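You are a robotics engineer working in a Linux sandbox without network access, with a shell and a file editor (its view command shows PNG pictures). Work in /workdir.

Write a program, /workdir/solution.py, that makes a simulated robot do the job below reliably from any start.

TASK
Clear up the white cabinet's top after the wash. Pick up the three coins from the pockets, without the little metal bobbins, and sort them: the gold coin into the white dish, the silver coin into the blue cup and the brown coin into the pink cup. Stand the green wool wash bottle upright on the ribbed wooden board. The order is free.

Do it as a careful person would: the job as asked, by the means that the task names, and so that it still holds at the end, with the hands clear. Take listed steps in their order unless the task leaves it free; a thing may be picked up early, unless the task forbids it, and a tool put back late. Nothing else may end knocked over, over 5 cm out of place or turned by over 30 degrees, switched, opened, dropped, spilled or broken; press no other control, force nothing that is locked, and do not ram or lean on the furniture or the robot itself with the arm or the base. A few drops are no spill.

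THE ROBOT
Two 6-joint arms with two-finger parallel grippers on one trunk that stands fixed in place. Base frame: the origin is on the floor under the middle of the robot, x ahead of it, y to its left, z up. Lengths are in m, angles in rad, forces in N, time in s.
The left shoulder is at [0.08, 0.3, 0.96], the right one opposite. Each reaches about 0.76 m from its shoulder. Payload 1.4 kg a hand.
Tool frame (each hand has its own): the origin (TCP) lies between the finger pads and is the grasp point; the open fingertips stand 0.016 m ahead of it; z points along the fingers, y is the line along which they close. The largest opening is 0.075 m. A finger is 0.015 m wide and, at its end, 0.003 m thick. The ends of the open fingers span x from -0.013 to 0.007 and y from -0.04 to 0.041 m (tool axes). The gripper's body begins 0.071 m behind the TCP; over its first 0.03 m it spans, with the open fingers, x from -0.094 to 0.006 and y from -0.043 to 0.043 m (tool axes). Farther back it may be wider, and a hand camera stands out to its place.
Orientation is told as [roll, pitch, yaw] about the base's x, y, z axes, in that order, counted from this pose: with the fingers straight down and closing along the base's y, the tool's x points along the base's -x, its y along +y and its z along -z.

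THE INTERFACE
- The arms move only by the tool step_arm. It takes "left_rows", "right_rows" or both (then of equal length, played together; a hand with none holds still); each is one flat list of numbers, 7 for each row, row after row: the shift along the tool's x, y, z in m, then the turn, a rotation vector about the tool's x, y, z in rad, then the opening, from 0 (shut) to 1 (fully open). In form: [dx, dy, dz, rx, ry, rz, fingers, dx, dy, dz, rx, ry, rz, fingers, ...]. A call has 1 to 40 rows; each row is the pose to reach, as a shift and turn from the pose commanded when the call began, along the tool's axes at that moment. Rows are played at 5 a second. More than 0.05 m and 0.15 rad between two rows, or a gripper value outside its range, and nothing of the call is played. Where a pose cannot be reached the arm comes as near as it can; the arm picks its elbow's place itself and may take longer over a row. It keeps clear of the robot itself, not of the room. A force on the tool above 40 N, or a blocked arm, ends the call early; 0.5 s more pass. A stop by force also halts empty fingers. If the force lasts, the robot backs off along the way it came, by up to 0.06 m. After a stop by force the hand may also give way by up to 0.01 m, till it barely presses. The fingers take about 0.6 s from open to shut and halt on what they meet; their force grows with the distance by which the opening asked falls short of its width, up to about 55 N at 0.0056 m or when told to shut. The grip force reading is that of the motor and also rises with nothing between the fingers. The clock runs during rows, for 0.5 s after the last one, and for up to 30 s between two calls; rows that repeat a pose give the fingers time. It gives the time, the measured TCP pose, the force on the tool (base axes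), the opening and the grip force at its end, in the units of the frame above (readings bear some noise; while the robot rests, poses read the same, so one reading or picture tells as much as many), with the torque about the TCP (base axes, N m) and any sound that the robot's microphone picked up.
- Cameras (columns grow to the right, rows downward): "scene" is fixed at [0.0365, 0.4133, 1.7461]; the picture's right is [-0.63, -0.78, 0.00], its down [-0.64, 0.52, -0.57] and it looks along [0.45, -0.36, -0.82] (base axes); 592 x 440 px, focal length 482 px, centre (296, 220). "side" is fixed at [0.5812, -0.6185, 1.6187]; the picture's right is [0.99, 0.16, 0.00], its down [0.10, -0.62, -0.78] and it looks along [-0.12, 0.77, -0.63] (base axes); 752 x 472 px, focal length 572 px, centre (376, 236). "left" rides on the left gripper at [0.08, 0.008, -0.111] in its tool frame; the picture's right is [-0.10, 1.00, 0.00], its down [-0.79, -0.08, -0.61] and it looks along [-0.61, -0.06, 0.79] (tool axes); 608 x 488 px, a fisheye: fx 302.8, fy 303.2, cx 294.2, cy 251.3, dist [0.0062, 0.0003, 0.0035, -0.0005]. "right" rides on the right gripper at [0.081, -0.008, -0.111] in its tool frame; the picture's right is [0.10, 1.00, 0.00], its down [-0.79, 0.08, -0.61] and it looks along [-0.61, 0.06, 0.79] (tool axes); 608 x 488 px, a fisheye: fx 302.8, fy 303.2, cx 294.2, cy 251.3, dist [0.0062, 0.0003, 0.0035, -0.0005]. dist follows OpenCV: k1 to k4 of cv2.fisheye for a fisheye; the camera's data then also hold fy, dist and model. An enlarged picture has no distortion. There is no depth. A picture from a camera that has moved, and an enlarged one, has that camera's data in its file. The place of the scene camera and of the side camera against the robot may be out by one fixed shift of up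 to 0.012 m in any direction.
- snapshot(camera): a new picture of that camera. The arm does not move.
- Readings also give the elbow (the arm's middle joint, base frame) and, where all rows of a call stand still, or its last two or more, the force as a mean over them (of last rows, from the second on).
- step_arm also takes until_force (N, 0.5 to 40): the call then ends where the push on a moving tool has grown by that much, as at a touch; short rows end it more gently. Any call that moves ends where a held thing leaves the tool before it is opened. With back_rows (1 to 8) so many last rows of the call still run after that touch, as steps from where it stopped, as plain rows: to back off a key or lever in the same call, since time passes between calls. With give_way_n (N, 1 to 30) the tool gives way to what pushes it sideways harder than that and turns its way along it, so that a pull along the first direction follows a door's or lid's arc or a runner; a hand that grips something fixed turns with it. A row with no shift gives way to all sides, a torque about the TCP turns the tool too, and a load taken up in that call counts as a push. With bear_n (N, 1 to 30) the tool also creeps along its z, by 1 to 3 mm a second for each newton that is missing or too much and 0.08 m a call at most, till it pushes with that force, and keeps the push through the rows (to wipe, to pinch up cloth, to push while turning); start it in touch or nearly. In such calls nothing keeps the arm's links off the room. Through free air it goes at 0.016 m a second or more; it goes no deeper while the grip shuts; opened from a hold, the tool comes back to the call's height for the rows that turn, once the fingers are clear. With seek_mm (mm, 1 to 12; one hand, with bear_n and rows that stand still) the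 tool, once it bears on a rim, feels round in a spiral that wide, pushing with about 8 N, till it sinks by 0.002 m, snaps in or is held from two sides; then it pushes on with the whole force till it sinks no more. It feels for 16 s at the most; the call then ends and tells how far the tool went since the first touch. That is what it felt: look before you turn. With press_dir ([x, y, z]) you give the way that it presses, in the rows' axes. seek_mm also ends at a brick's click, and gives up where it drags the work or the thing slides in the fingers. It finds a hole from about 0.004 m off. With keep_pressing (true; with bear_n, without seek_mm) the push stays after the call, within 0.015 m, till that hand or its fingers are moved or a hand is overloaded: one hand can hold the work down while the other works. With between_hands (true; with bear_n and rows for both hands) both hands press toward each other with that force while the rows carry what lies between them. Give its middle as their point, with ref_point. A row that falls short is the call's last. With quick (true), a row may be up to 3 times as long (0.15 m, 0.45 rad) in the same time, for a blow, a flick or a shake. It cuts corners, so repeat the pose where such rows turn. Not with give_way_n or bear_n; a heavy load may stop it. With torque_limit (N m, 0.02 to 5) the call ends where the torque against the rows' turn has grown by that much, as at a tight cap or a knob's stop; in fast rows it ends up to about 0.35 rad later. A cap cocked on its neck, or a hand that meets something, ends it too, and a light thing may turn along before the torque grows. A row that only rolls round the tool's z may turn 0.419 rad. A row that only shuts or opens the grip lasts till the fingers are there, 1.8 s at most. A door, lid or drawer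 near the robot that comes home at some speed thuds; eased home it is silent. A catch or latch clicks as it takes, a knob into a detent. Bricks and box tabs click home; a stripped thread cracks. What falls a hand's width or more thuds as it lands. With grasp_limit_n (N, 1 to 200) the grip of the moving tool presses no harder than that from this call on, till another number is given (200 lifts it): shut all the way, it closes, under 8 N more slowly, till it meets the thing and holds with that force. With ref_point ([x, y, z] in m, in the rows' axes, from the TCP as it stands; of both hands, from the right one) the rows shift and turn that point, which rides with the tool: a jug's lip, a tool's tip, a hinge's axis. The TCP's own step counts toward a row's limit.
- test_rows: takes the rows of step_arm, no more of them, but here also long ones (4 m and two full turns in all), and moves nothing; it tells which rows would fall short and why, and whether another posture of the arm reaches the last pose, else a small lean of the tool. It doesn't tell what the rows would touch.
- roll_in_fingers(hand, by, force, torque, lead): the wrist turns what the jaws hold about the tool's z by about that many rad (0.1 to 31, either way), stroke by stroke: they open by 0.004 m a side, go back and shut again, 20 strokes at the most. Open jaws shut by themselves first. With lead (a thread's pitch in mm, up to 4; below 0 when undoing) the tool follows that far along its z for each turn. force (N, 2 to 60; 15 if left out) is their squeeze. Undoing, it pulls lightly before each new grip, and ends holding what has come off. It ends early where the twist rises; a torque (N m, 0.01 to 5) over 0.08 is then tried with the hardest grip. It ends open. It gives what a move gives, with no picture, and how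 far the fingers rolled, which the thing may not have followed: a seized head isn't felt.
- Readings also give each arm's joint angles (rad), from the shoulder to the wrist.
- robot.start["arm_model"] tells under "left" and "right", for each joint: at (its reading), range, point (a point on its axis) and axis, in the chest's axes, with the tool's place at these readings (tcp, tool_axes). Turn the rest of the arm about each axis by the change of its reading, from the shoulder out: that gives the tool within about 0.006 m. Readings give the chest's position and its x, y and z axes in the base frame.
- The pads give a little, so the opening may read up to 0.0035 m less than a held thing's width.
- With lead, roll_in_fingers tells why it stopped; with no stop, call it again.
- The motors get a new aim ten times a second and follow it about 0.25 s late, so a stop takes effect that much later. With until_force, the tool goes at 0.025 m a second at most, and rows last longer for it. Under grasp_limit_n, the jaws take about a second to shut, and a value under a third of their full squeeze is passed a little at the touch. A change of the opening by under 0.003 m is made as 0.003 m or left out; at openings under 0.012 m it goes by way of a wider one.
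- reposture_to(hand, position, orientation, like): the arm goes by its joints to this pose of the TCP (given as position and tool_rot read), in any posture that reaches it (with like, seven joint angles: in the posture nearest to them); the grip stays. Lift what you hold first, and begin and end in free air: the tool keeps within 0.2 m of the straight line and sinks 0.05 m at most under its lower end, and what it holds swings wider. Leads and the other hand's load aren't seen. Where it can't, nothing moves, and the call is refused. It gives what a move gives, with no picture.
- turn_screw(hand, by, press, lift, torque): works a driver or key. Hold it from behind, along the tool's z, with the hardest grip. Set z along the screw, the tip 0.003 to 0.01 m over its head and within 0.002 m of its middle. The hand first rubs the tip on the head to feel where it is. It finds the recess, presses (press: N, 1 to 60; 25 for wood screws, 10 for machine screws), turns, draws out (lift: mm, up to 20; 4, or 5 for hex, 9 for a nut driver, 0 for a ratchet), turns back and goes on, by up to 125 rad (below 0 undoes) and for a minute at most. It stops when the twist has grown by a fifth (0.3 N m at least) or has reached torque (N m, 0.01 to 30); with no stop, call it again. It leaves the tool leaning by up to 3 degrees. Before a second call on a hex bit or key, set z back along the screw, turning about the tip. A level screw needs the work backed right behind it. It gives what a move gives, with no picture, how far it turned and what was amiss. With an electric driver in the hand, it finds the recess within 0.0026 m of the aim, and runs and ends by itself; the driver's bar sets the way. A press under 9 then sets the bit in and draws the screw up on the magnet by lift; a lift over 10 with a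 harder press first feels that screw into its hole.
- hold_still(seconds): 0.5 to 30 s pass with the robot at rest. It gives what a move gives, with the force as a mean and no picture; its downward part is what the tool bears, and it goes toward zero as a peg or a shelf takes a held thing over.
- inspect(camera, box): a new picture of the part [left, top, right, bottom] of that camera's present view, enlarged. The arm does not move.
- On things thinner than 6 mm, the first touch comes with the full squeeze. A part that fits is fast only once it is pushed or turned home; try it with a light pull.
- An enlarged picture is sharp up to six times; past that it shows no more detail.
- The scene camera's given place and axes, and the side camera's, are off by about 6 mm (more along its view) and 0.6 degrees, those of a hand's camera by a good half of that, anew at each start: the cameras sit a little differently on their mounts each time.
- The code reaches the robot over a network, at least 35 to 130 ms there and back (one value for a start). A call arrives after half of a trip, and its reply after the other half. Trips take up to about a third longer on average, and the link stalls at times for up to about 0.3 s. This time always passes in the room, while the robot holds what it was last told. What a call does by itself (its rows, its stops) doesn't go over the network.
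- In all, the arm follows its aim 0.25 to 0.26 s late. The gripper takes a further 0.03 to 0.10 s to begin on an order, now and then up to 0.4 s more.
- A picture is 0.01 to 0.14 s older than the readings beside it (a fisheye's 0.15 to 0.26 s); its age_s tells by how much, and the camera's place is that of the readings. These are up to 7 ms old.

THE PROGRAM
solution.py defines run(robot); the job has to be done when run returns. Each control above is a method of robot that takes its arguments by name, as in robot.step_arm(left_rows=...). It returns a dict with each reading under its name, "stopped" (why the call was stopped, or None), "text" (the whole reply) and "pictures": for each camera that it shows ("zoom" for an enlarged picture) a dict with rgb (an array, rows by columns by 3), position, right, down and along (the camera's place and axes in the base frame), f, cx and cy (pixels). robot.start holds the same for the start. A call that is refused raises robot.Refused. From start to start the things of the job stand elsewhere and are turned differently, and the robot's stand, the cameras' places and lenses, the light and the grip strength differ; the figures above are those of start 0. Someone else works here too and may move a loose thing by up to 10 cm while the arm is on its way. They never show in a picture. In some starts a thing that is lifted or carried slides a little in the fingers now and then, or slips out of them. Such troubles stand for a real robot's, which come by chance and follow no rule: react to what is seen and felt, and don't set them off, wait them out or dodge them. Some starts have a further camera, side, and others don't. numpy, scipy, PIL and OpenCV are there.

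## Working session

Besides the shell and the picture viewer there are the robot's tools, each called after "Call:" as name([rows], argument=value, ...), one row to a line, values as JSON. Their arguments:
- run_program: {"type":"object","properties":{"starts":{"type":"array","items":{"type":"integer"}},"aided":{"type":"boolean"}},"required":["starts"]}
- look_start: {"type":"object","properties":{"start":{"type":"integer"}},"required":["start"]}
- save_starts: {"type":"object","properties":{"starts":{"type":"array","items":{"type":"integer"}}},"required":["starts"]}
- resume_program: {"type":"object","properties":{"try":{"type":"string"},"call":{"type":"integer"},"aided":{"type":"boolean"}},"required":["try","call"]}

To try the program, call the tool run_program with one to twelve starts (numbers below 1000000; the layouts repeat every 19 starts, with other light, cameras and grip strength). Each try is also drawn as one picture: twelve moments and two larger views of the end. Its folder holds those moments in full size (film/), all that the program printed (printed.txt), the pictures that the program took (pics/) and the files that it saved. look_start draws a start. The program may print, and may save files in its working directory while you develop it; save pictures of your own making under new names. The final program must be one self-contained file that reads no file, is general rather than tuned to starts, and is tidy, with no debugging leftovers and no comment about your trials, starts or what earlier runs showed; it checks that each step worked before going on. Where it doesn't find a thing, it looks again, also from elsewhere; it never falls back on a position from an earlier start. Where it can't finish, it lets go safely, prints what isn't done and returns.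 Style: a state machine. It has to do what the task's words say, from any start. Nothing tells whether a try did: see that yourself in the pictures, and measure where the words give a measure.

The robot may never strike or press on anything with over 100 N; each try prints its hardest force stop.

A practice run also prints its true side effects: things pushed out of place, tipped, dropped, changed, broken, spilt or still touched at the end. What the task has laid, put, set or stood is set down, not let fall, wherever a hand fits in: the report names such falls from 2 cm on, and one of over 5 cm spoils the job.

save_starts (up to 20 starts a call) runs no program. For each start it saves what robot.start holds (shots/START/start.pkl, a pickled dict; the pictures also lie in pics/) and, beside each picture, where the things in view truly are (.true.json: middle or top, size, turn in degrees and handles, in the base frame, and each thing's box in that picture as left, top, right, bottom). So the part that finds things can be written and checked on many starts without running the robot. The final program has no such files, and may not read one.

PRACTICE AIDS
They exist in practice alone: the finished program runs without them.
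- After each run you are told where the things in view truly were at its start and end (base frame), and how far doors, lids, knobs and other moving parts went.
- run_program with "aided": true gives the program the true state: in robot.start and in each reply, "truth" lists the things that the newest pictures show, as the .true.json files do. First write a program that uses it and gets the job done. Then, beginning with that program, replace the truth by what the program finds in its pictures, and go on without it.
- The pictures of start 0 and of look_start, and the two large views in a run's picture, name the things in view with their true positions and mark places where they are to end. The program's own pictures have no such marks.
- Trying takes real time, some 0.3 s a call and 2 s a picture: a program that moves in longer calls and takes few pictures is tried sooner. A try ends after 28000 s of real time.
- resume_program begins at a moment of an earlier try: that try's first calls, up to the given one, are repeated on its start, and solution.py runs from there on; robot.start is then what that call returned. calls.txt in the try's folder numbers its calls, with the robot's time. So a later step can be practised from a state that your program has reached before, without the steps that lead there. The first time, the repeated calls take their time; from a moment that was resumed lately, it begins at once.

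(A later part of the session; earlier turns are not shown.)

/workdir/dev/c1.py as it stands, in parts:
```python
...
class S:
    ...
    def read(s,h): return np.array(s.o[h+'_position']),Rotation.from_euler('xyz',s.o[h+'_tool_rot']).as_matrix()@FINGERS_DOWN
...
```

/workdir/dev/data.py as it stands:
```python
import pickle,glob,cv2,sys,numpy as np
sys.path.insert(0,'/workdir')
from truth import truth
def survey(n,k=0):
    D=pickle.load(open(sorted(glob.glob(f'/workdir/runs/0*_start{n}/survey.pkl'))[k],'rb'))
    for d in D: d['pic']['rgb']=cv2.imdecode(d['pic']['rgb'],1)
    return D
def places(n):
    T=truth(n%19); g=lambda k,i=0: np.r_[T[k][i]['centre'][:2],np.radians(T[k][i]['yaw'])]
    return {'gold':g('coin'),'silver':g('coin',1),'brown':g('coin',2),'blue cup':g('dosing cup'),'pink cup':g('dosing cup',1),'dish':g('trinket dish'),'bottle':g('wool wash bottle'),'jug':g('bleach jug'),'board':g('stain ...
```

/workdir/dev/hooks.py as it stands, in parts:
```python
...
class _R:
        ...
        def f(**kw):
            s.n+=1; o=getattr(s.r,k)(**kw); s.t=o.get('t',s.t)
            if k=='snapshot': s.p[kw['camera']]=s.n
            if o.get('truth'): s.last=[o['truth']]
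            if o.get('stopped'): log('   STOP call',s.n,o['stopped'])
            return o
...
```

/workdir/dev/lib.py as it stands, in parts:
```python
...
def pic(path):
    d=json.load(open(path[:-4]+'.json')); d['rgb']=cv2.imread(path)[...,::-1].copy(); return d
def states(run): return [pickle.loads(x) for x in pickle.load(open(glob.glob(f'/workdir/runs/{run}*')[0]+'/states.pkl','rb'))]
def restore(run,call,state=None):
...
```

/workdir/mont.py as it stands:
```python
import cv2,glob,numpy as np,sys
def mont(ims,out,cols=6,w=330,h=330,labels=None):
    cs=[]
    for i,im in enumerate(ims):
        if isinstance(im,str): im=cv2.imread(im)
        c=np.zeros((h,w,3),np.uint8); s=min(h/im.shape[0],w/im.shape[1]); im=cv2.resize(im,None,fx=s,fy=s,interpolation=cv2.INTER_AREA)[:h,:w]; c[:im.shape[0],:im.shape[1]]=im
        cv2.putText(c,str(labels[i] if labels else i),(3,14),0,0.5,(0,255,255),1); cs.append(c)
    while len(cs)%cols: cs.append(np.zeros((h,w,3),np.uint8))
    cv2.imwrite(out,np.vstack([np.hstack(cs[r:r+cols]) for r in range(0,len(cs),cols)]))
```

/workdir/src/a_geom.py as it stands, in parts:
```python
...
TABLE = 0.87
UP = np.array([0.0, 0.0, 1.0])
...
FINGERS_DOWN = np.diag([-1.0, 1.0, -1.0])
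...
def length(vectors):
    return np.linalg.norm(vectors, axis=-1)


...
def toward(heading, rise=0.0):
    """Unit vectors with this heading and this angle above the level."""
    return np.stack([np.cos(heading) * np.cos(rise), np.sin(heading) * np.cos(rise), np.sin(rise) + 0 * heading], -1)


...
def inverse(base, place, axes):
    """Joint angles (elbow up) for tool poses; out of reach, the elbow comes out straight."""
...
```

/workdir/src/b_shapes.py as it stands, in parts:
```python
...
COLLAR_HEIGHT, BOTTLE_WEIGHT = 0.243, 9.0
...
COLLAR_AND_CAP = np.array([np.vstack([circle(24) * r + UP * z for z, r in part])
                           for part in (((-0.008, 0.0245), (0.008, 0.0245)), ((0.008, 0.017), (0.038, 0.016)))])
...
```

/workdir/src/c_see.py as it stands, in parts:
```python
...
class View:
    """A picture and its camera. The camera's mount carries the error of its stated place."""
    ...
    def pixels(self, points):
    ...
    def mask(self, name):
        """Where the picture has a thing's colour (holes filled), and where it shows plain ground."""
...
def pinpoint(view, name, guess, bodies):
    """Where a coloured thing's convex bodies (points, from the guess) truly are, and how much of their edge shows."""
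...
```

```bash
cd /workdir && ls runs | tail -12; for r in 025_start58 025_start61 025_start63; do echo "== $r"; grep -n -A14 "GRIP_BOTTLE" runs/$r/log.txt | head -60; ls runs/$r/pics | tail -30 | tr '\n' ' '; done
```

```text
018_start69
019_start69
020_start69
021_start69
022_start58
022_start69
023_start0
024_start0
025_start57
025_start58
025_start61
025_start63
== 025_start58
66:GRIP_BOTTLE call 127 t 156 cpu 47 left silver
67-   pin bottle 0.27 [0.816 0.108 1.125] d [23 -2 12] tool [13  4 88] err [11 -4]
68-   plan 10.6 left [ 0.796  0.113  1.125 -0.236  0.     1.92 ] q [-0.26  1.02  0.84 -0.73  0.01 -0.05]
69-   pin bottle 0.15 [0.818 0.107 1.136] d [ 2 -1 11] tool [-1  0 25] err [13 -5]
70-   !! Trouble("the bottle's cap is not where it was")
71-RECOVER call 129 t 162 cpu 47 left silver
72-   fingers 0.075: gap 0.0750 -> 0.0750 at [ 0.796  0.113  1.126 -0.234 -0.001  1.931] ([0.805, 0.112, 0.993], 0) -> ([0.805, 0.112, 0.993], 0)
73-SURVEY call 132 t 167 cpu 47 left silver
74-   moved {'bottle': ([0.801, 0.112], '[-4  0]')}
75-   specks 0.62(0.460,-0.114) 0.60(0.440,0.040) 0.60(0.440,-0.040) 0.35(0.514,0.492) 0.34(0.354,0.398) 0.32(0.354,0.376) stands False
76-CHOOSE call 137 t 173 cpu 49 left silver
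77-REACH_BOTTLE call 137 t 173 cpu 49 left silver
78-   plan 3.0 left [ 0.794  0.113  1.113 -0.264  0.     1.825] q [-0.25  0.99  0.86 -0.62 -0.03 -0.06]
79:GRIP_BOTTLE call 142 t 183 cpu 53 left silver
80-   pin bottle 0.30 [0.814 0.109 1.125] d [13 -2 12] tool [10  0 77] err [ 9 -3]
81-   plan 9.6 left [ 0.796  0.114  1.125 -0.246  0.     1.913] q [-0.25  1.02  0.84 -0.72 -0.   -0.05]
82-   pin bottle 0.19 [0.816 0.107 1.133] d [ 1 -2  8] tool [ 1  0 21] err [11 -5]
83-   !! Trouble("the bottle's cap is not where it was")
84-RECOVER call 144 t 189 cpu 54 left silver
85-   fingers 0.075: gap 0.0750 -> 0.0750 at [ 0.795  0.114  1.128 -0.249  0.001  1.916] ([0.805, 0.112, 0.993], 0) -> ([0.805, 0.112, 0.993], 0)
86-SURVEY call 147 t 194 cpu 54 left silver
87-   moved {'bottle': ([0.802, 0.109], '[-3 -3]')}
88-   specks 0.61(0.460,-0.114) 0.59(0.438,0.040) 0.58(0.438,-0.040) 0.33(0.520,0.492) 0.28(0.462,-0.338) 0.27(0.386,0.490) stands False
89-CHOOSE call 152 t 201 cpu 56 left silver
90-REACH_BOTTLE call 152 t 201 cpu 56 left silver
91-   plan 3.3 left [ 0.795  0.111  1.113 -0.269  0.     1.832] q [-0.25  1.    0.85 -0.63 -0.03 -0.06]
92:GRIP_BOTTLE call 157 t 210 cpu 59 left silver
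93-   pin bottle 0.26 [0.817 0.109 1.128] d [15 -1 15] tool [ 4 -2 81] err [12 -3]
94-   plan 12.5 left [ 0.795  0.114  1.128 -0.261  0.     1.92 ] q [-0.25  1.01  0.84 -0.72 -0.02 -0.06]
95-   pin bottle 0.23 [0.816 0.106 1.134] d [-1 -3  6] tool [ 2 -4 24] err [11 -6]
96-   plan 13.6 left [ 0.793  0.112  1.134 -0.261  0.     1.92 ] q [-0.25  1.    0.84 -0.71 -0.02 -0.06]
97-   pin bottle 0.17 [0.819 0.105 1.14 ] d [ 3 -1  6] tool [ 1 -1 28] err [14 -7]
98-   !! Trouble("the bottle's cap is not where it was")
99-RECOVER call 161 t 218 cpu 60 left silver
100-   fingers 0.075: gap 0.0750 -> 0.0750 at [ 0.795  0.114  1.131 -0.258  0.005  1.914] ([0.805, 0.112, 0.993], 0) -> ([0.805, 0.112, 0.993], 0)
101-SURVEY call 164 t 223 cpu 60 left silver
102-   moved {'bottle': ([0.801, 0.11], '[-4 -2]')}
103-   specks 0.60(0.438,0.040) 0.60(0.460,-0.114) 0.58(0.440,-0.038) 0.33(0.522,0.492) 0.29(0.398,0.492) 0.28(0.458,-0.338) stands False
104-CHOOSE call 169 t 229 cpu 62 left silver
105-REACH_BOTTLE call 169 t 229 cpu 62 left silver
106-   plan 3.0 left [ 0.794  0.112  1.113 -0.268  0.     1.829] q [-0.25  0.99  0.86 -0.63 -0.03 -0.06]
107:GRIP_BOTTLE call 174 t 238 cpu 65 left silver
108-   pin bottle 0.30 [0.815 0.109 1.126] d [14 -1 13] tool [ 6  2 79] err [10 -3]
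109-   plan 10.2 left [ 0.796  0.114  1.126 -0.25   0.     1.92 ] q [-0.25  1.02  0.84 -0.73 -0.01 -0.06]
110-   pin bottle 0.18 [0.817 0.106 1.135] d [ 2 -3  9] tool [-1 -2 24] err [12 -6]
111-   !! Trouble("the bottle's cap is not where it was")
112-RECOVER call 176 t 244 cpu 65 left silver
113-   fingers 0.075: gap 0.0750 -> 0.0750 at [ 0.797  0.114  1.124 -0.245  0.001  1.914] ([0.805, 0.112, 0.993], 0) -> ([0.805, 0.112, 0.993], 0)
114-SURVEY call 179 t 249 cpu 65 left silver
115-   moved {'bottle': ([0.801, 0.109], '[-4 -3]')}
116-   specks 0.62(0.438,0.038) 0.60(0.460,-0.116) 0.57(0.440,-0.040) 0.34(0.514,0.490) 0.32(0.388,0.490) 0.30(0.478,0.490) stands False
117-CHOOSE call 184 t 255 cpu 68 left silver
118-REACH_BOTTLE call 184 t 255 cpu 68 left silver
119-   plan 3.0 left [ 0.794  0.111  1.113 -0.277  0.     1.829] q [-0.25  0.99  0.86 -0.63 -0.04 -0.06]
120:GRIP_BOTTLE call 189 t 266 cpu 72 left silver
121-   pin bottle 0.28 [0.814 0.109 1.124] d [13  0 11] tool [ 9  0 79] err [ 9 -3]
122-   plan 8.9 left [ 0.796  0.113  1.124 -0.241  0.     1.92 ] q [-0.26  1.02  0.85 -0.73  0.   -0.05]
123-   pin bottle 0.16 [0.815 0.107 1.132] d [ 1 -3  8] tool [-1 -2 21] err [10 -5]
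124-   !! Trouble("the bottle's cap is not where it was")
125-RECOVER call 191 t 272 cpu 72 left silver
195_right.json 195_right.png 197_left.json 197_left.png 203_scene.json 203_scene.png 204_side.json 204_side.png 205_left.json 205_left.png 206_right.json 206_right.png 208_scene.json 208_scene.png 209_side.json 209_side.png 210_left.json 210_left.png 211_right.json 211_right.png 213_left.json 213_left.png 219_scene.json 219_scene.png 220_side.json 220_side.png 221_left.json 221_left.png 222_right.json 222_right.png == 025_start61
62:GRIP_BOTTLE call 118 t 160 cpu 43 left silver
63-   pin bottle 0.44 [0.803 0.2   1.119] d [11  3  6] tool [ 4  4 76] err [7 4]
64-   plan 1.6 left [ 0.799  0.201  1.119 -0.147  0.     1.781] q [-0.14  1.1   0.59 -0.31 -0.01  0.  ]
65-   pin bottle 0.21 [0.806 0.201 1.129] d [3 1 9] tool [-8  3 10] err [10  5]
66-   plan 2.4 left [ 0.8    0.202  1.129 -0.143  0.     1.797] q [-0.14  1.13  0.51 -0.27 -0.    0.  ]
67-   pin bottle 0.14 [0.813 0.202 1.137] d [6 1 9] tool [-9  3 14] err [17  6]
68-   !! Trouble("the bottle's cap is not where it was")
69-RECOVER call 122 t 168 cpu 44 left silver
70-   fingers 0.075: gap 0.0750 -> 0.0750 at [ 0.8    0.2    1.126 -0.144 -0.001  1.788] ([0.796, 0.196, 0.993], 0) -> ([0.796, 0.196, 0.993], 0)
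71-SURVEY call 125 t 174 cpu 44 left silver
72-   moved {'bottle': ([0.794, 0.193], '[-2 -3]')}
73-   specks 0.75(0.560,0.010) 0.71(0.560,-0.070) 0.68(0.578,-0.150) 0.30(0.466,0.540) 0.27(0.518,0.542) 0.27(0.432,0.542) stands False
74-CHOOSE call 130 t 179 cpu 46 left silver
75-REACH_BOTTLE call 130 t 179 cpu 46 left silver
76-   plan 0.7 left [ 0.792  0.193  1.113 -0.124  0.     1.753] q [-0.16  1.04  0.7  -0.33  0.04  0.01]
77:GRIP_BOTTLE call 135 t 187 cpu 49 left silver
78-   pin bottle 0.44 [0.803 0.2   1.119] d [9 7 6] tool [ 5  5 73] err [7 4]
79-   plan 1.6 left [ 0.799  0.201  1.119 -0.125  0.     1.783] q [-0.14  1.1   0.59 -0.31  0.02  0.01]
80-   pin bottle 0.20 [0.807 0.202 1.13 ] d [ 3  2 10] tool [-9  3 10] err [11  6]
81-   plan 2.4 left [ 0.8    0.203  1.13  -0.126  0.     1.805] q [-0.14  1.13  0.52 -0.29  0.02  0.01]
82-   pin bottle 0.17 [0.811 0.202 1.135] d [4 0 6] tool [-5  1 12] err [15  6]
83-   !! Trouble("the bottle's cap is not where it was")
84-RECOVER call 139 t 196 cpu 50 left silver
85-   fingers 0.075: gap 0.0750 -> 0.0750 at [ 0.8    0.202  1.129 -0.134  0.004  1.801] ([0.796, 0.196, 0.993], 0) -> ([0.796, 0.196, 0.993], 0)
86-SURVEY call 142 t 201 cpu 50 left silver
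87-   moved {'bottle': ([0.794, 0.194], '[-2 -2]')}
88-   specks 0.74(0.558,0.010) 0.72(0.560,-0.070) 0.70(0.578,-0.150) 0.30(0.466,0.540) 0.26(0.536,0.540) 0.26(0.506,0.540) stands False
89-CHOOSE call 147 t 206 cpu 51 left silver
90-REACH_BOTTLE call 147 t 206 cpu 51 left silver
91-   plan 0.6 left [ 0.791  0.194  1.113 -0.15   0.     1.747] q [-0.15  1.04  0.7  -0.32  0.    0.01]
92:GRIP_BOTTLE call 152 t 214 cpu 55 left silver
93-   pin bottle 0.44 [0.804 0.201 1.12 ] d [10  7  7] tool [ 2  8 74] err [8 5]
94-   plan 1.7 left [ 0.799  0.201  1.12  -0.136  0.     1.785] q [-0.14  1.1   0.58 -0.31  0.01  0.01]
95-   pin bottle 0.16 [0.809 0.202 1.132] d [ 5  2 13] tool [-11   2  12] err [13  6]
96-   !! Trouble("the bottle's cap is not where it was")
97-RECOVER call 154 t 221 cpu 55 left silver
98-   fingers 0.075: gap 0.0750 -> 0.0750 at [ 0.799  0.2    1.119 -0.141 -0.001  1.789] ([0.796, 0.196, 0.993], 0) -> ([0.796, 0.196, 0.993], 0)
99-SURVEY call 157 t 226 cpu 55 left silver
100-   moved {'bottle': ([0.795, 0.193], '[-1 -3]')}
101-   specks 0.72(0.558,0.010) 0.71(0.560,-0.070) 0.71(0.578,-0.150) 0.28(0.462,0.540) 0.26(0.504,0.540) stands False
102-CHOOSE call 162 t 231 cpu 57 left silver
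103-REACH_BOTTLE call 162 t 231 cpu 57 left silver
104-   plan 0.7 left [ 0.792  0.193  1.113 -0.139  0.     1.754] q [-0.15  1.05  0.69 -0.33  0.02  0.01]
105:GRIP_BOTTLE call 167 t 240 cpu 60 left silver
106-   pin bottle 0.43 [0.803 0.201 1.119] d [8 8 6] tool [ 4  8 71] err [7 5]
107-   plan 1.5 left [ 0.798  0.201  1.119 -0.123  0.     1.778] q [-0.14  1.1   0.6  -0.31  0.02  0.01]
108-   pin bottle 0.21 [0.807 0.202 1.13 ] d [ 4  1 11] tool [-10   0  10] err [11  6]
109-   plan 2.5 left [ 0.8    0.203  1.13  -0.124  0.     1.801] q [-0.14  1.13  0.51 -0.28  0.02  0.01]
110-   pin bottle 0.15 [0.81  0.202 1.134] d [3 0 4] tool [-3  1 11] err [14  6]
111-   !! Trouble("the bottle's cap is not where it was")
112-RECOVER call 171 t 247 cpu 61 left silver
113-   fingers 0.075: gap 0.0750 -> 0.0750 at [ 0.8    0.201  1.128 -0.126  0.002  1.793] ([0.796, 0.196, 0.993], 0) -> ([0.796, 0.196, 0.993], 0)
114-SURVEY call 174 t 253 cpu 61 left silver
115-   moved {'bottle': ([0.793, 0.194], '[-3 -2]')}
116-   specks 0.73(0.558,0.010) 0.71(0.560,-0.070) 0.69(0.578,-0.150) 0.29(0.466,0.540) 0.27(0.500,0.540) stands False
117-CHOOSE call 179 t 258 cpu 63 left silver
118-REACH_BOTTLE call 179 t 258 cpu 63 left silver
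119-   plan 0.6 left [ 0.791  0.194  1.113 -0.133  0.     1.747] q [-0.15  1.03  0.71 -0.33  0.03  0.01]
120:GRIP_BOTTLE call 184 t 268 cpu 68 left silver
121-   pin bottle 0.44 [0.804 0.201 1.119] d [11  7  6] tool [ 3  8 74] err [8 5]
192_left.json 192_left.png 194_left.json 194_left.png 200_scene.json 200_scene.png 201_side.json 201_side.png 202_left.json 202_left.png 203_right.json 203_right.png 205_scene.json 205_scene.png 206_side.json 206_side.png 207_left.json 207_left.png 208_right.json 208_right.png 210_left.json 210_left.png 216_scene.json 216_scene.png 217_side.json 217_side.png 218_left.json 218_left.png 219_right.json 219_right.png == 025_start63
113:GRIP_BOTTLE call 174 t 226 cpu 66 right silver
114-   pin bottle 0.26 [ 0.82  -0.159  1.118] d [0 1 5] tool [19  2 62] err [ 2 -2]
115-   plan 5.0 right [ 0.808 -0.161  1.118  0.175  0.     1.92 ] q [ 0.19  1.14  0.65 -0.6  -0.01 -0.  ]
116-   pin bottle 0.08 [ 0.817 -0.161  1.115] d [-3 -2 -2] tool [ 5 -3  8] err [-1 -4]
117-   !! Trouble("the bottle's cap is not where it was")
118-RECOVER call 176 t 231 cpu 66 right silver
119-   fingers 0.075: gap 0.0750 -> 0.0750 at [ 0.807 -0.159  1.119  0.18   0.001  1.921] ([0.818, -0.157, 0.993], 0) -> ([0.818, -0.157, 0.993], 0)
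120-SURVEY call 179 t 236 cpu 67 right silver
121-   specks 0.80(0.520,-0.094) 0.73(0.520,-0.172) 0.71(0.540,-0.250) 0.27(0.366,-0.348) stands False
122-CHOOSE call 184 t 242 cpu 68 right silver
123-REACH_BOTTLE call 184 t 242 cpu 68 right silver
124-   plan 4.6 right [ 0.809 -0.161  1.113  0.197  0.     1.92 ] q [ 0.19  1.15  0.65 -0.61  0.02  0.01]
125:GRIP_BOTTLE call 189 t 252 cpu 72 right silver
126-   pin bottle 0.31 [ 0.818 -0.161  1.116] d [-1 -2  3] tool [18  2 61] err [ 0 -4]
127-   plan 4.2 right [ 0.809 -0.163  1.116  0.163  0.     1.92 ] q [ 0.19  1.14  0.65 -0.6  -0.02 -0.01]
128-   pin bottle 0.00 [ 0.834 -0.156  1.121] d [16  5  5] tool [ 4  3 26] err [16  1]
129-   !! Trouble("the bottle's cap is not where it was")
130-RECOVER call 191 t 258 cpu 73 right silver
131-   fingers 0.075: gap 0.0750 -> 0.0750 at [ 0.809 -0.162  1.117  0.163 -0.006  1.919] ([0.818, -0.157, 0.993], 0) -> ([0.818, -0.157, 0.993], 0)
132-SURVEY call 194 t 263 cpu 73 right silver
133-   specks 0.80(0.520,-0.094) 0.73(0.520,-0.172) 0.70(0.538,-0.248) stands False
134-CHOOSE call 199 t 269 cpu 75 right silver
135-REACH_BOTTLE call 199 t 269 cpu 75 right silver
136-   plan 3.9 right [ 0.809 -0.163  1.113  0.179  0.     1.905] q [ 0.19  1.14  0.65 -0.59  0.   -0.  ]
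137:GRIP_BOTTLE call 204 t 278 cpu 77 right silver
138-   pin bottle 0.28 [ 0.82  -0.16   1.118] d [1 1 5] tool [18  3 64] err [ 2 -3]
139-   plan 4.8 right [ 0.808 -0.162  1.118  0.176  0.     1.92 ] q [ 0.19  1.14  0.65 -0.6  -0.   -0.  ]
140-   pin bottle 0.03 [ 0.83  -0.154  1.126] d [11  6  8] tool [ 0  3 25] err [12  3]
141-   !! Trouble("the bottle's cap is not where it was")
142-RECOVER call 206 t 284 cpu 78 right silver
143-   fingers 0.075: gap 0.0750 -> 0.0750 at [ 0.808 -0.162  1.115  0.173 -0.007  1.914] ([0.818, -0.157, 0.993], 0) -> ([0.818, -0.157, 0.993], 0)
144-SURVEY call 209 t 289 cpu 78 right silver
145-   specks 0.80(0.522,-0.094) 0.72(0.520,-0.172) 0.70(0.540,-0.252) stands False
146-CHOOSE call 214 t 294 cpu 79 right silver
147-REACH_BOTTLE call 214 t 294 cpu 79 right silver
148-   plan 4.4 right [ 0.809 -0.162  1.113  0.186  0.     1.92 ] q [ 0.19  1.15  0.65 -0.61  0.01  0.  ]
149:GRIP_BOTTLE call 219 t 303 cpu 82 right silver
150-   pin bottle 0.20 [ 0.814 -0.161  1.111] d [-6 -1 -2] tool [22  1 55] err [-4 -4]
151-   plan 2.5 right [ 0.808 -0.162  1.111  0.163  0.     1.884] q [ 0.19  1.12  0.67 -0.57 -0.02 -0.01]
152-   pin bottle 0.03 [ 0.828 -0.158  1.11 ] d [14  3  0] tool [ 7  0 20] err [10 -1]
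153-   !! Trouble("the bottle's cap is not where it was")
154-RECOVER call 221 t 308 cpu 83 right silver
155-   fingers 0.075: gap 0.0750 -> 0.0750 at [ 0.808 -0.161  1.112  0.162 -0.008  1.886] ([0.818, -0.157, 0.993], 0) -> ([0.818, -0.157, 0.993], 0)
156-SURVEY call 224 t 314 cpu 83 right silver
157-   specks 0.80(0.520,-0.096) 0.73(0.520,-0.172) 0.70(0.538,-0.250) stands False
158-CHOOSE call 229 t 319 cpu 85 right silver
159-REACH_BOTTLE call 229 t 319 cpu 85 right silver
160-   plan 2.6 right [ 0.807 -0.162  1.113  0.174  0.     1.888] q [ 0.19  1.12  0.67 -0.57 -0.01 -0.  ]
161:GRIP_BOTTLE call 234 t 329 cpu 88 right silver
162-   pin bottle 0.34 [ 0.824 -0.16   1.123] d [11  1 10] tool [13  1 75] err [ 6 -3]
163-   plan 8.3 right [ 0.807 -0.163  1.123  0.173  0.     1.92 ] q [ 0.19  1.13  0.65 -0.59 -0.01 -0.  ]
164-   pin bottle 0.13 [ 0.823 -0.156  1.128] d [-1  4  5] tool [ 1  4 17] err [5 1]
165-   !! Trouble("the bottle's cap is not where it was")
166-RECOVER call 236 t 335 cpu 88 right silver
167-   fingers 0.075: gap 0.0750 -> 0.0750 at [ 0.807 -0.163  1.123  0.168 -0.004  1.917] ([0.818, -0.157, 0.993], 0) -> ([0.818, -0.157, 0.993], 0)
168-SURVEY call 239 t 340 cpu 88 right silver
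169-   specks 0.80(0.520,-0.096) 0.72(0.520,-0.172) 0.70(0.538,-0.250) 0.26(0.370,-0.348) stands False
170-CHOOSE call 244 t 346 cpu 90 right silver
171-LOOK_ROUND call 244 t 346 cpu 90 right silver
172-   specks 0.81(0.522,-0.094) 0.73(0.520,-0.172) 0.69(0.540,-0.252) stands False
314_right.json 314_right.png 315_zoom.json 315_zoom.png 317_scene.json 317_scene.png 318_side.json 318_side.png 319_left.json 319_left.png 320_right.json 320_right.png 322_scene.json 322_scene.png 323_side.json 323_side.png 324_left.json 324_left.png 325_right.json 325_right.png 326_zoom.json 326_zoom.png 328_scene.json 328_scene.png 329_side.json 329_side.png 330_left.json 330_left.png 331_right.json 331_right.png 
```

```bash
cd /workdir && cat > /tmp/c2.py <<'EOF'
exec(open('/workdir/dev/lib.py').read())
def grips(run):
    return [s for s in states(run) if s['state']=='grip_bottle']
def lastpics(d,cam,after):
    fs=sorted(glob.glob(f'{d}/pics/*_{cam}.png'))
    return fs
ims=[]
for run in ['025_start58','025_start61','025_start63']:
    S=grips(run)[0]; J=restore(run,S['call'],'grip_bottle'); A=J.arm
    fs=sorted(glob.glob(f'{J.dir}/pics/*_{A.name}.png'))
    # find hover picture: first whose pose matches
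    best=None
    vs=[View(pic(f),A) for f in fs]
    k=[i for i,v in enumerate(vs) if length(v.stated-A.angles)<0.01][0]
    t=[t for t in J.truth if 'wool' in t['name']][0]; print(t)
    for i in (k,k+1):
        v=vs[i]; im=cv2.resize(v.picture['rgb'][...,::-1],None,fx=1,fy=1).copy()
        m=v.mask('bottle')[0]
        c=np.r_[t['centre'][:2],TABLE+COLLAR_HEIGHT]
        for b in COLLAR_AND_CAP:
            cv2.polylines(im,[cv2.convexHull(v.pixels(c+b).round().astype(np.int32))],True,(0,0,255),1)
        cs,_=cv2.findContours(m.astype(np.uint8),cv2.RETR_LIST,cv2.CHAIN_APPROX_NONE); cv2.drawContours(im,cs,-1,(255,0,0),1)
        ims.append(im); print(fs[i])
out=np.vstack([np.hstack(ims[0::2]),np.hstack(ims[1::2])])
cv2.imwrite('/tmp/o.png',out)
EOF
python3 /tmp/c2.py
```

```text
Traceback (most recent call last):
  File "/tmp/c2.py", line 14, in <module>
    k=[i for i,v in enumerate(vs) if length(v.stated-A.angles)<0.01][0]
      ~~~~~~~~~~~~~~~~~~~~~~~~~~~~~~~~~~~~~~~~~~~~~~~~~~~~~~~~~~~~~~^^^
IndexError: list index out of range
```

View /tmp/o.png

```text
The path /tmp/o.png does not exist. Please provide a valid path.
```

```bash
cd /workdir && sed -i 's/k=\[i for i,v in enumerate(vs) if length(v.stated-A.angles)<0.01\]\[0\]/k=int(np.argmin([length(v.stated-A.angles) for v in vs])); print([length(v.stated-A.angles).round(3) for v in vs])/' /tmp/c2.py && python3 /tmp/c2.py; cat runs/025_start58/calls.txt | sed -n 120,135p | cut -c1-200
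```

```text
[np.float64(2.011), np.float64(2.54), np.float64(2.518), np.float64(2.519), np.float64(2.519), np.float64(2.519), np.float64(2.519), np.float64(2.52), np.float64(2.52), np.float64(2.52), np.float64(2.52), np.float64(2.521), np.float64(2.521), np.float64(2.522), np.float64(2.522), np.float64(2.522), np.float64(0.011), np.float64(0.719), np.float64(2.504), np.float64(0.098), np.float64(0.721), np.float64(2.5), np.float64(0.1), np.float64(0.699), np.float64(0.717), np.float64(2.504), np.float64(0.091), np.float64(0.719), np.float64(2.498), np.float64(0.085), np.float64(0.717), np.float64(2.493)]
{'name': 'wool wash bottle', 'centre': [0.805, 0.112, 0.993], 'size': [0.119, 0.07, 0.246], 'yaw': -175.0, 'tilt': 0, 'foot_top_z': [0.87, 1.116]}
/workdir/runs/025_start58/pics/143_left.png
/workdir/runs/025_start58/pics/146_left.png
[np.float64(1.799), np.float64(2.297), np.float64(2.281), np.float64(1.486), np.float64(1.506), np.float64(1.516), np.float64(1.496), np.float64(0.944), np.float64(1.093), np.float64(2.28), np.float64(2.28), np.float64(2.281), np.float64(2.281), np.float64(2.282), np.float64(2.282), np.float64(2.282), np.float64(2.282), np.float64(2.282), np.float64(0.016), np.float64(0.92), np.float64(1.067), np.float64(2.287), np.float64(0.062), np.float64(0.912), np.float64(1.015), np.float64(2.282), np.float64(0.041), np.float64(0.936), np.float64(2.285), np.float64(0.047), np.float64(0.939), np.float64(1.038), np.float64(2.282), np.float64(0.045), np.float64(0.952), np.float64(2.288)]
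{'name': 'wool wash bottle', 'centre': [0.796, 0.196, 0.993], 'size': [0.119, 0.07, 0.246], 'yaw': 167.0, 'tilt': 0, 'foot_top_z': [0.87, 1.116]}
/workdir/runs/025_start61/pics/136_left.png
/workdir/runs/025_start61/pics/139_left.png
[np.float64(2.127), np.float64(2.594), np.float64(2.611), np.float64(1.823), np.float64(1.738), np.float64(1.682), np.float64(1.601), np.float64(1.535), np.float64(2.603), np.float64(1.832), np.float64(1.71), np.float64(2.601), np.float64(1.812), np.float64(1.733), np.float64(2.599), np.float64(1.834), np.float64(1.73), np.float64(2.603), np.float64(1.824), np.float64(1.74), np.float64(2.601), np.float64(1.829), np.float64(1.734), np.float64(2.603), np.float64(1.828), np.float64(1.822), np.float64(1.737), np.float64(1.683), np.float64(1.655), np.float64(1.602), np.float64(2.6), np.float64(0.017), np.float64(0.666), np.float64(2.603), np.float64(0.055), np.float64(0.685), np.float64(2.605), np.float64(0.053), np.float64(0.667), np.float64(2.598), np.float64(0.047), np.float64(0.663), np.float64(2.6), np.float64(0.087), np.float64(0.682), np.float64(2.605), np.float64(2.605), np.float64(1.81), np.float64(1.819), np.float64(2.606), np.float64(1.821), np.float64(2.6), np.float64(2.6), np.float64(1.828), np.float64(1.826), np.float64(2.602), np.float64(1.822), np.float64(2.6)]
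{'name': 'wool wash bottle', 'centre': [0.818, -0.157, 0.993], 'size': [0.119, 0.07, 0.246], 'yaw': 43.0, 'tilt': 0, 'foot_top_z': [0.87, 1.116]}
/workdir/runs/025_start63/pics/193_right.png
/workdir/runs/025_start63/pics/195_right.png
120 145.7 s snapshot
121 145.8 s snapshot
122 145.8 s snapshot
123 156.0 s step_arm
124 156.1 s snapshot
125 156.1 s snapshot
126 156.2 s snapshot
127 156.3 s snapshot
128 161.8 s step_arm
129 161.9 s snapshot
130 162.9 s reposture_to
131 164.1 s step_arm
132 167.0 s step_arm
133 173.4 s step_arm
134 173.4 s snapshot
135 173.5 s snapshot
```

View /tmp/o.png

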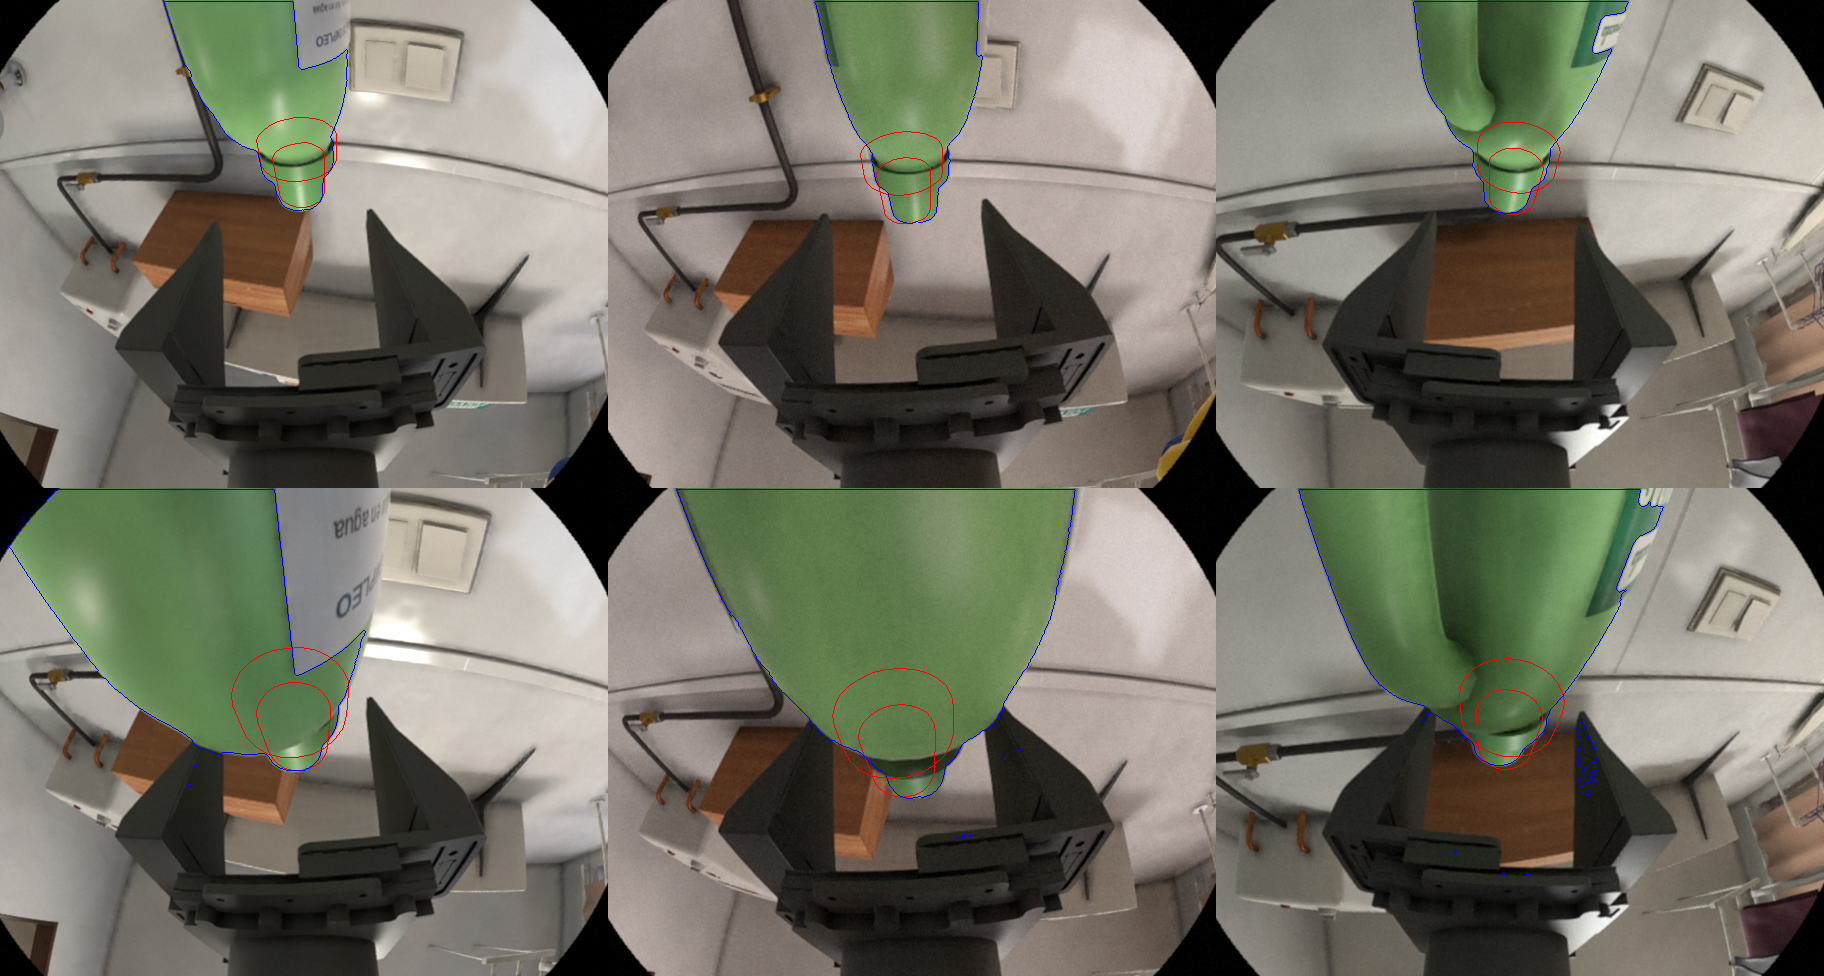

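```bash
cd /workdir && grep -A8 GRIP_BOTTLE runs/025_start57/log.txt runs/02[234]*/log.txt | cut -c1-220 | head -60; cat > /tmp/c3.py <<'EOF'
exec(open('/workdir/dev/lib.py').read())
ims=[]
for run in ['025_start57','025_start58','025_start61','025_start63']:
    S=[s for s in states(run) if s['state']=='grip_bottle'][0]; J=restore(run,S['call'],'grip_bottle'); A=J.arm
    fs=sorted(glob.glob(f'{J.dir}/pics/*_{A.name}.png'))
    vs=[View(pic(f),A) for f in fs]
    k=int(np.argmin([length(v.stated-A.angles) for v in vs])); v=vs[k]
    t=[t for t in J.truth if 'wool' in t['name']][0]
    c0=np.r_[t['centre'][:2],TABLE+COLLAR_HEIGHT]+0.005*toward(np.radians(t['yaw']))
    c,s=pinpoint(v,'bottle',c0,COLLAR_AND_CAP); print(run,(c-c0)*1000,s,length(c-v.place),(c-v.place)/length(c-v.place))
    K=5; im=cv2.resize(v.picture['rgb'][...,::-1],None,fx=K,fy=K,interpolation=cv2.INTER_CUBIC)
    for b in COLLAR_AND_CAP:
        cv2.polylines(im,[cv2.convexHull(((v.pixels(c+b)+0.5)*K-0.5).round().astype(np.int32))],True,(0,0,255),1)
    p=(v.pixels(c+UP*0.01)*K).astype(int); ims.append(im[p[1]-280:p[1]+240,p[0]-280:p[0]+280])
cv2.imwrite('/tmp/o.png',np.vstack([np.hstack(ims[:2]),np.hstack(ims[2:])]))
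EOF
python3 /tmp/c3.py
```

```text
runs/025_start57/log.txt:GRIP_BOTTLE call 118 t 153 cpu 41 left silver
runs/025_start57/log.txt-   pin bottle 0.44 [0.751 0.218 1.119] d [15  2  6] tool [-2 -2 78] err [8 7]
runs/025_start57/log.txt-   plan 0.0 left [0.751 0.218 1.119 0.219 0.    1.701] q [-0.22  0.88  0.94 -0.35  0.43  0.01]
runs/025_start57/log.txt-   pin bottle 0.33 [0.749 0.221 1.121] d [-2  3  2] tool [-3  4 -2] err [ 6 10]
runs/025_start57/log.txt-   plan 0.0 left [0.748 0.221 1.121 0.225 0.    1.7  ] q [-0.22  0.86  0.96 -0.35  0.44  0.01]
runs/025_start57/log.txt-   pin bottle 0.33 [0.748 0.221 1.123] d [0 0 1] tool [-13  -1  -1] err [ 5 10]
runs/025_start57/log.txt-   plan 0.0 left [0.748 0.221 1.123 0.233 0.    1.701] q [-0.22  0.86  0.95 -0.35  0.45  0.01]
runs/025_start57/log.txt-   pin bottle 0.39 [0.747 0.217 1.121] d [-2 -3 -2] tool [ 6 -4 -1] err [4 6]
runs/025_start57/log.txt-   plan 0.0 left [0.747 0.217 1.121 0.234 0.    1.7  ] q [-0.23  0.86  0.96 -0.36  0.46  0.01]
--
runs/024_start0/log.txt:GRIP_BOTTLE call 121 t 142 cpu 33 left silver
runs/024_start0/log.txt-   pin bottle 0.26 [0.75  0.218 1.119] d [15  8  6] tool [-1  2 82] err [7 7]
runs/024_start0/log.txt-   pin bottle 0.20 [0.75  0.221 1.125] d [0 4 6] tool [-4  3  1] err [ 7 10]
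runs/024_start0/log.txt-   pin bottle 0.20 [0.75  0.219 1.128] d [ 0 -2  2] tool [ 2 -1  0] err [7 8]
runs/024_start0/log.txt-   fingers 0.000: gap 0.0750 -> 0.0465 at [ 0.75   0.22   1.129  0.258 -0.007  1.736] ([0.743, 0.211, 0.993], 0) -> ([0.743, 0.212, 0.993], 0)
runs/024_start0/log.txt-CARRY_BOTTLE call 126 t 150 cpu 34 left silver
runs/024_start0/log.txt-   plan 0.3 left [ 0.434  0.344  1.132  0.548 -0.007  1.736] q [-0.18 -0.35  2.48 -0.73  0.72  0.09]
runs/024_start0/log.txt-   !! Trouble('there is no way for the bottle')
runs/024_start0/log.txt-RECOVER call 126 t 150 cpu 45 left silver
025_start57 [6.24 1.85 4.82] 0.44054615 0.20408818504710188 [0.86 0.22 0.47]
025_start58 [15.3  -3.1  11.85] 0.28164062 0.20914500315077644 [ 0.79 -0.24  0.56]
025_start61 [12.07  2.76  6.3 ] 0.43593374 0.19679946099636358 [ 0.85 -0.13  0.52]
025_start63 [ 0.43 -5.57  8.48] 0.2517653 0.19524012388052966 [0.74 0.16 0.65]
```

View /tmp/o.png

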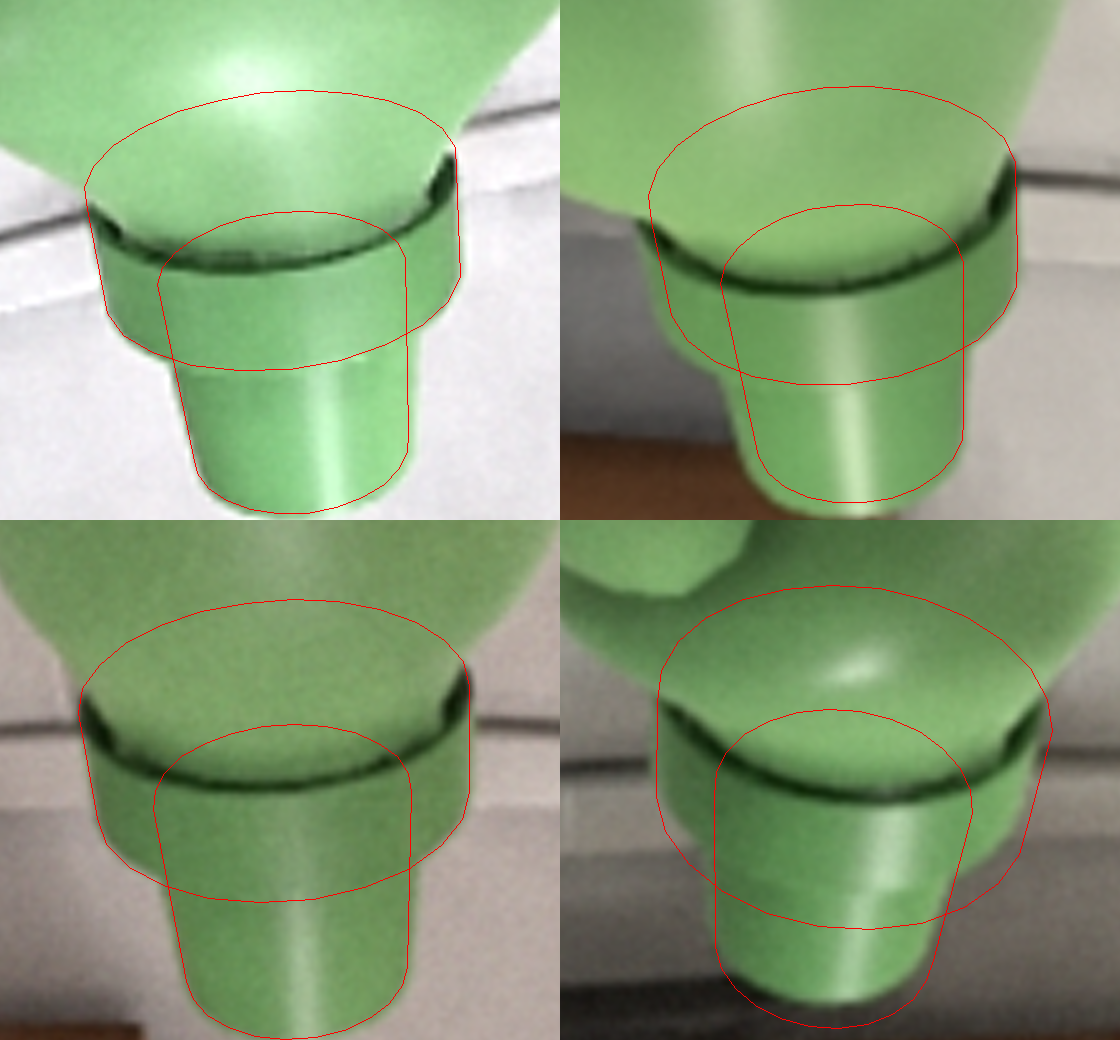

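```bash
cd /workdir && cat > /tmp/d.py <<'EOF'
exec(open('/workdir/dev/lib.py').read())
for run in ['025_start57','025_start58','025_start61','025_start63','024_start0']:
    for ai,name in enumerate(('left','right')):
        rows=[];last=None
        for S in states(run):
            a=S['arms'][ai]; r=a['reply']
            ax=Rotation.from_euler("xyz", r[name+"_tool_rot"]).as_matrix() @ FINGERS_DOWN
            q=inverse(a['base'],np.array(r[name+'_position']),ax); aim=inverse(a['base'],*a['aim'])
            if last is not None and abs(aim-last).max()<1e-6: continue
            last=aim
            if abs(a['drag']).min()==0 or S['state'] in('release_bottle','carry_bottle'): continue
            rows.append(np.r_[aim-q,a['drag'],q])
        if len(rows)<4: continue
        R=np.array(rows); out=[]
        for j in range(6):
            X=np.c_[np.ones(len(R)),R[:,6+j]]; c=np.linalg.lstsq(X,R[:,j],rcond=None)[0]; res=R[:,j]-X@c
            out.append('%5.1f%+5.1f(%3.1f)'%(c[0]*1e3,c[1]*1e3,res.std()*1e3))
        print(run,name[0],len(R),' | '.join(out))
        if run=='025_start58' and ai==0: print(np.c_[R[:,:6]*1e3,R[:,6:]])
EOF
python3 /tmp/d.py
```

```text
025_start57 l 14  -1.1 +3.4(2.1) |   0.1 +9.4(5.9) |  -2.4 +8.1(6.0) |   0.8 +6.3(4.7) |   0.1 +4.3(2.2) |   0.1 +3.3(2.9)
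025_start57 r 6   2.6 +4.3(1.3) |   2.4+10.3(6.2) |  -3.6 +7.1(4.0) |  -0.0 +8.6(1.6) |   0.0 +4.2(2.8) |  -1.2 +1.2(2.7)
025_start58 l 21   1.3 +3.1(2.8) |   2.9+14.4(7.2) |  -0.9+10.4(3.8) |  -0.5 +8.8(3.7) |  -0.7 +4.2(3.2) |   0.1 +3.8(2.7)
[[  5.17  -3.97   5.59   3.44  -4.64   9.47   1.    -1.     1.     1.    -1.     1.    -0.27  -0.41   1.55   1.39  -0.01   0.02]
 [  5.19  18.18 -16.23  -4.15  -7.07  -6.54   1.     1.    -1.    -1.    -1.    -1.    -0.25   0.67   1.43  -0.88  -0.02  -0.06]
 [ -1.9   17.09 -14.14  14.62   2.02   3.99  -1.     1.    -1.     1.     1.     1.    -0.26   1.02   0.85  -0.74   0.01  -0.05]
 [ -3.02 -23.76  11.71  -8.06   4.21   4.59  -1.    -1.     1.    -1.     1.     1.    -0.26   0.82   1.31  -0.99   0.01  -0.05]
 [  5.05  -2.31   4.35   8.05  -7.76   4.04   1.    -1.     1.     1.    -1.     1.    -0.28  -0.46   1.55   1.34  -0.02  -0.04]
 [  2.96  13.15  -9.17  -3.26  -4.49  -2.56   1.     1.    -1.    -1.    -1.    -1.    -0.24   0.71   1.36  -0.85  -0.03  -0.06]
 [ -2.93  15.17  -6.91   5.13   6.6    4.95  -1.     1.    -1.     1.     1.     1.    -0.25   1.02   0.84  -0.71  -0.01  -0.05]
 [ -2.27 -22.51  12.11 -10.55   3.93   4.27  -1.    -1.     1.    -1.     1.     1.    -0.25   0.8    1.32  -0.97  -0.01  -0.05]
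 [  8.15  -1.93  -8.49   9.9   -7.61  10.21  -1.    -1.    -1.     1.    -1.     1.    -0.3   -0.47   1.54   1.34  -0.02  -0.04]
 [  4.46  17.44 -10.6  -12.52  -7.29  -3.28   1.     1.    -1.    -1.    -1.    -1.    -0.24   0.71   1.36  -0.85  -0.03  -0.06]
 [ -2.03 -10.17 -14.02   8.45   2.9    2.13  -1.    -1.    -1.     1.     1.     1.    -0.25   1.01   0.84  -0.71  -0.02  -0.05]
 [ -0.91 -19.38   5.34  -6.92   1.46   3.36  -1.    -1.     1.    -1.     1.     1.    -0.25   0.8    1.32  -0.96  -0.02  -0.05]
 [ -5.1   -4.11  -4.09   5.09   5.42  -1.91  -1.    -1.    -1.     1.    -1.     1.    -0.28  -0.46   1.53   1.35  -0.03  -0.03]
 [  4.59  15.65 -11.21  -9.11  -6.46  -2.54   1.     1.    -1.    -1.    -1.    -1.    -0.25   0.71   1.37  -0.85  -0.03  -0.07]
 [ -1.78  18.12 -10.07   3.2    0.52   0.91  -1.     1.    -1.     1.     1.     1.    -0.25   1.02   0.84  -0.72  -0.    -0.05]
 [ -1.29 -22.61  13.78 -14.27   2.8    2.17  -1.    -1.     1.    -1.     1.     1.    -0.25   0.81   1.32  -0.97  -0.    -0.05]
 [  1.97  -2.23  -8.03   8.1   -6.5    5.16  -1.    -1.    -1.     1.    -1.     1.    -0.29  -0.46   1.54   1.34  -0.02  -0.04]
 [  3.33  23.2  -18.24 -10.83  -7.89  -3.94   1.     1.    -1.    -1.    -1.    -1.    -0.24   0.7    1.38  -0.85  -0.04  -0.07]
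 [ -3.64  17.84 -14.38  11.85   5.9    5.13  -1.     1.    -1.     1.     1.     1.    -0.25   1.02   0.85  -0.74  -0.    -0.05]
 [ -2.91 -22.31  13.44 -13.59   4.81   4.59  -1.    -1.     1.    -1.     1.     1.    -0.25   0.82   1.32  -0.99  -0.    -0.05]
 [ -7.33  -2.98 -11.92  13.63   0.56  -0.51  -1.    -1.    -1.     1.    -1.     1.    -0.28  -0.46   1.54   1.34  -0.03  -0.03]]
025_start58 r 17   0.3 +4.1(2.7) |   1.3+11.9(5.6) |  -2.6 +8.1(4.9) |  -2.4+10.1(4.4) |   0.4 +5.7(4.0) |   1.3 +5.0(3.2)
025_start61 l 26   0.2 +2.1(1.7) |   2.3+13.3(6.7) |  -1.6+10.1(6.5) |  -1.2 +8.3(5.1) |   0.2 +2.2(3.2) |   0.5 +2.3(2.3)
025_start61 r 11  -1.0 +3.6(2.2) |   3.3+10.9(5.6) |  -6.7 +6.6(7.7) |   2.6 +6.2(7.7) |   1.3 +3.1(3.1) |  -0.9 +4.2(2.8)
025_start63 r 62  -0.5 +3.1(2.1) |   2.0+13.2(5.7) |  -2.3 +7.7(5.1) |  -0.2 +7.3(3.8) |   0.8 +3.2(2.8) |  -1.1 +3.8(2.5)Traceback (most recent call last):
  File "/tmp/d.py", line 5, in <module>
    for S in states(run):
             ~~~~~~^^^^^
  File "<string>", line 32, in states
FileNotFoundError: [Errno 2] No such file or directory: '/workdir/runs/024_start0/states.pkl'
```

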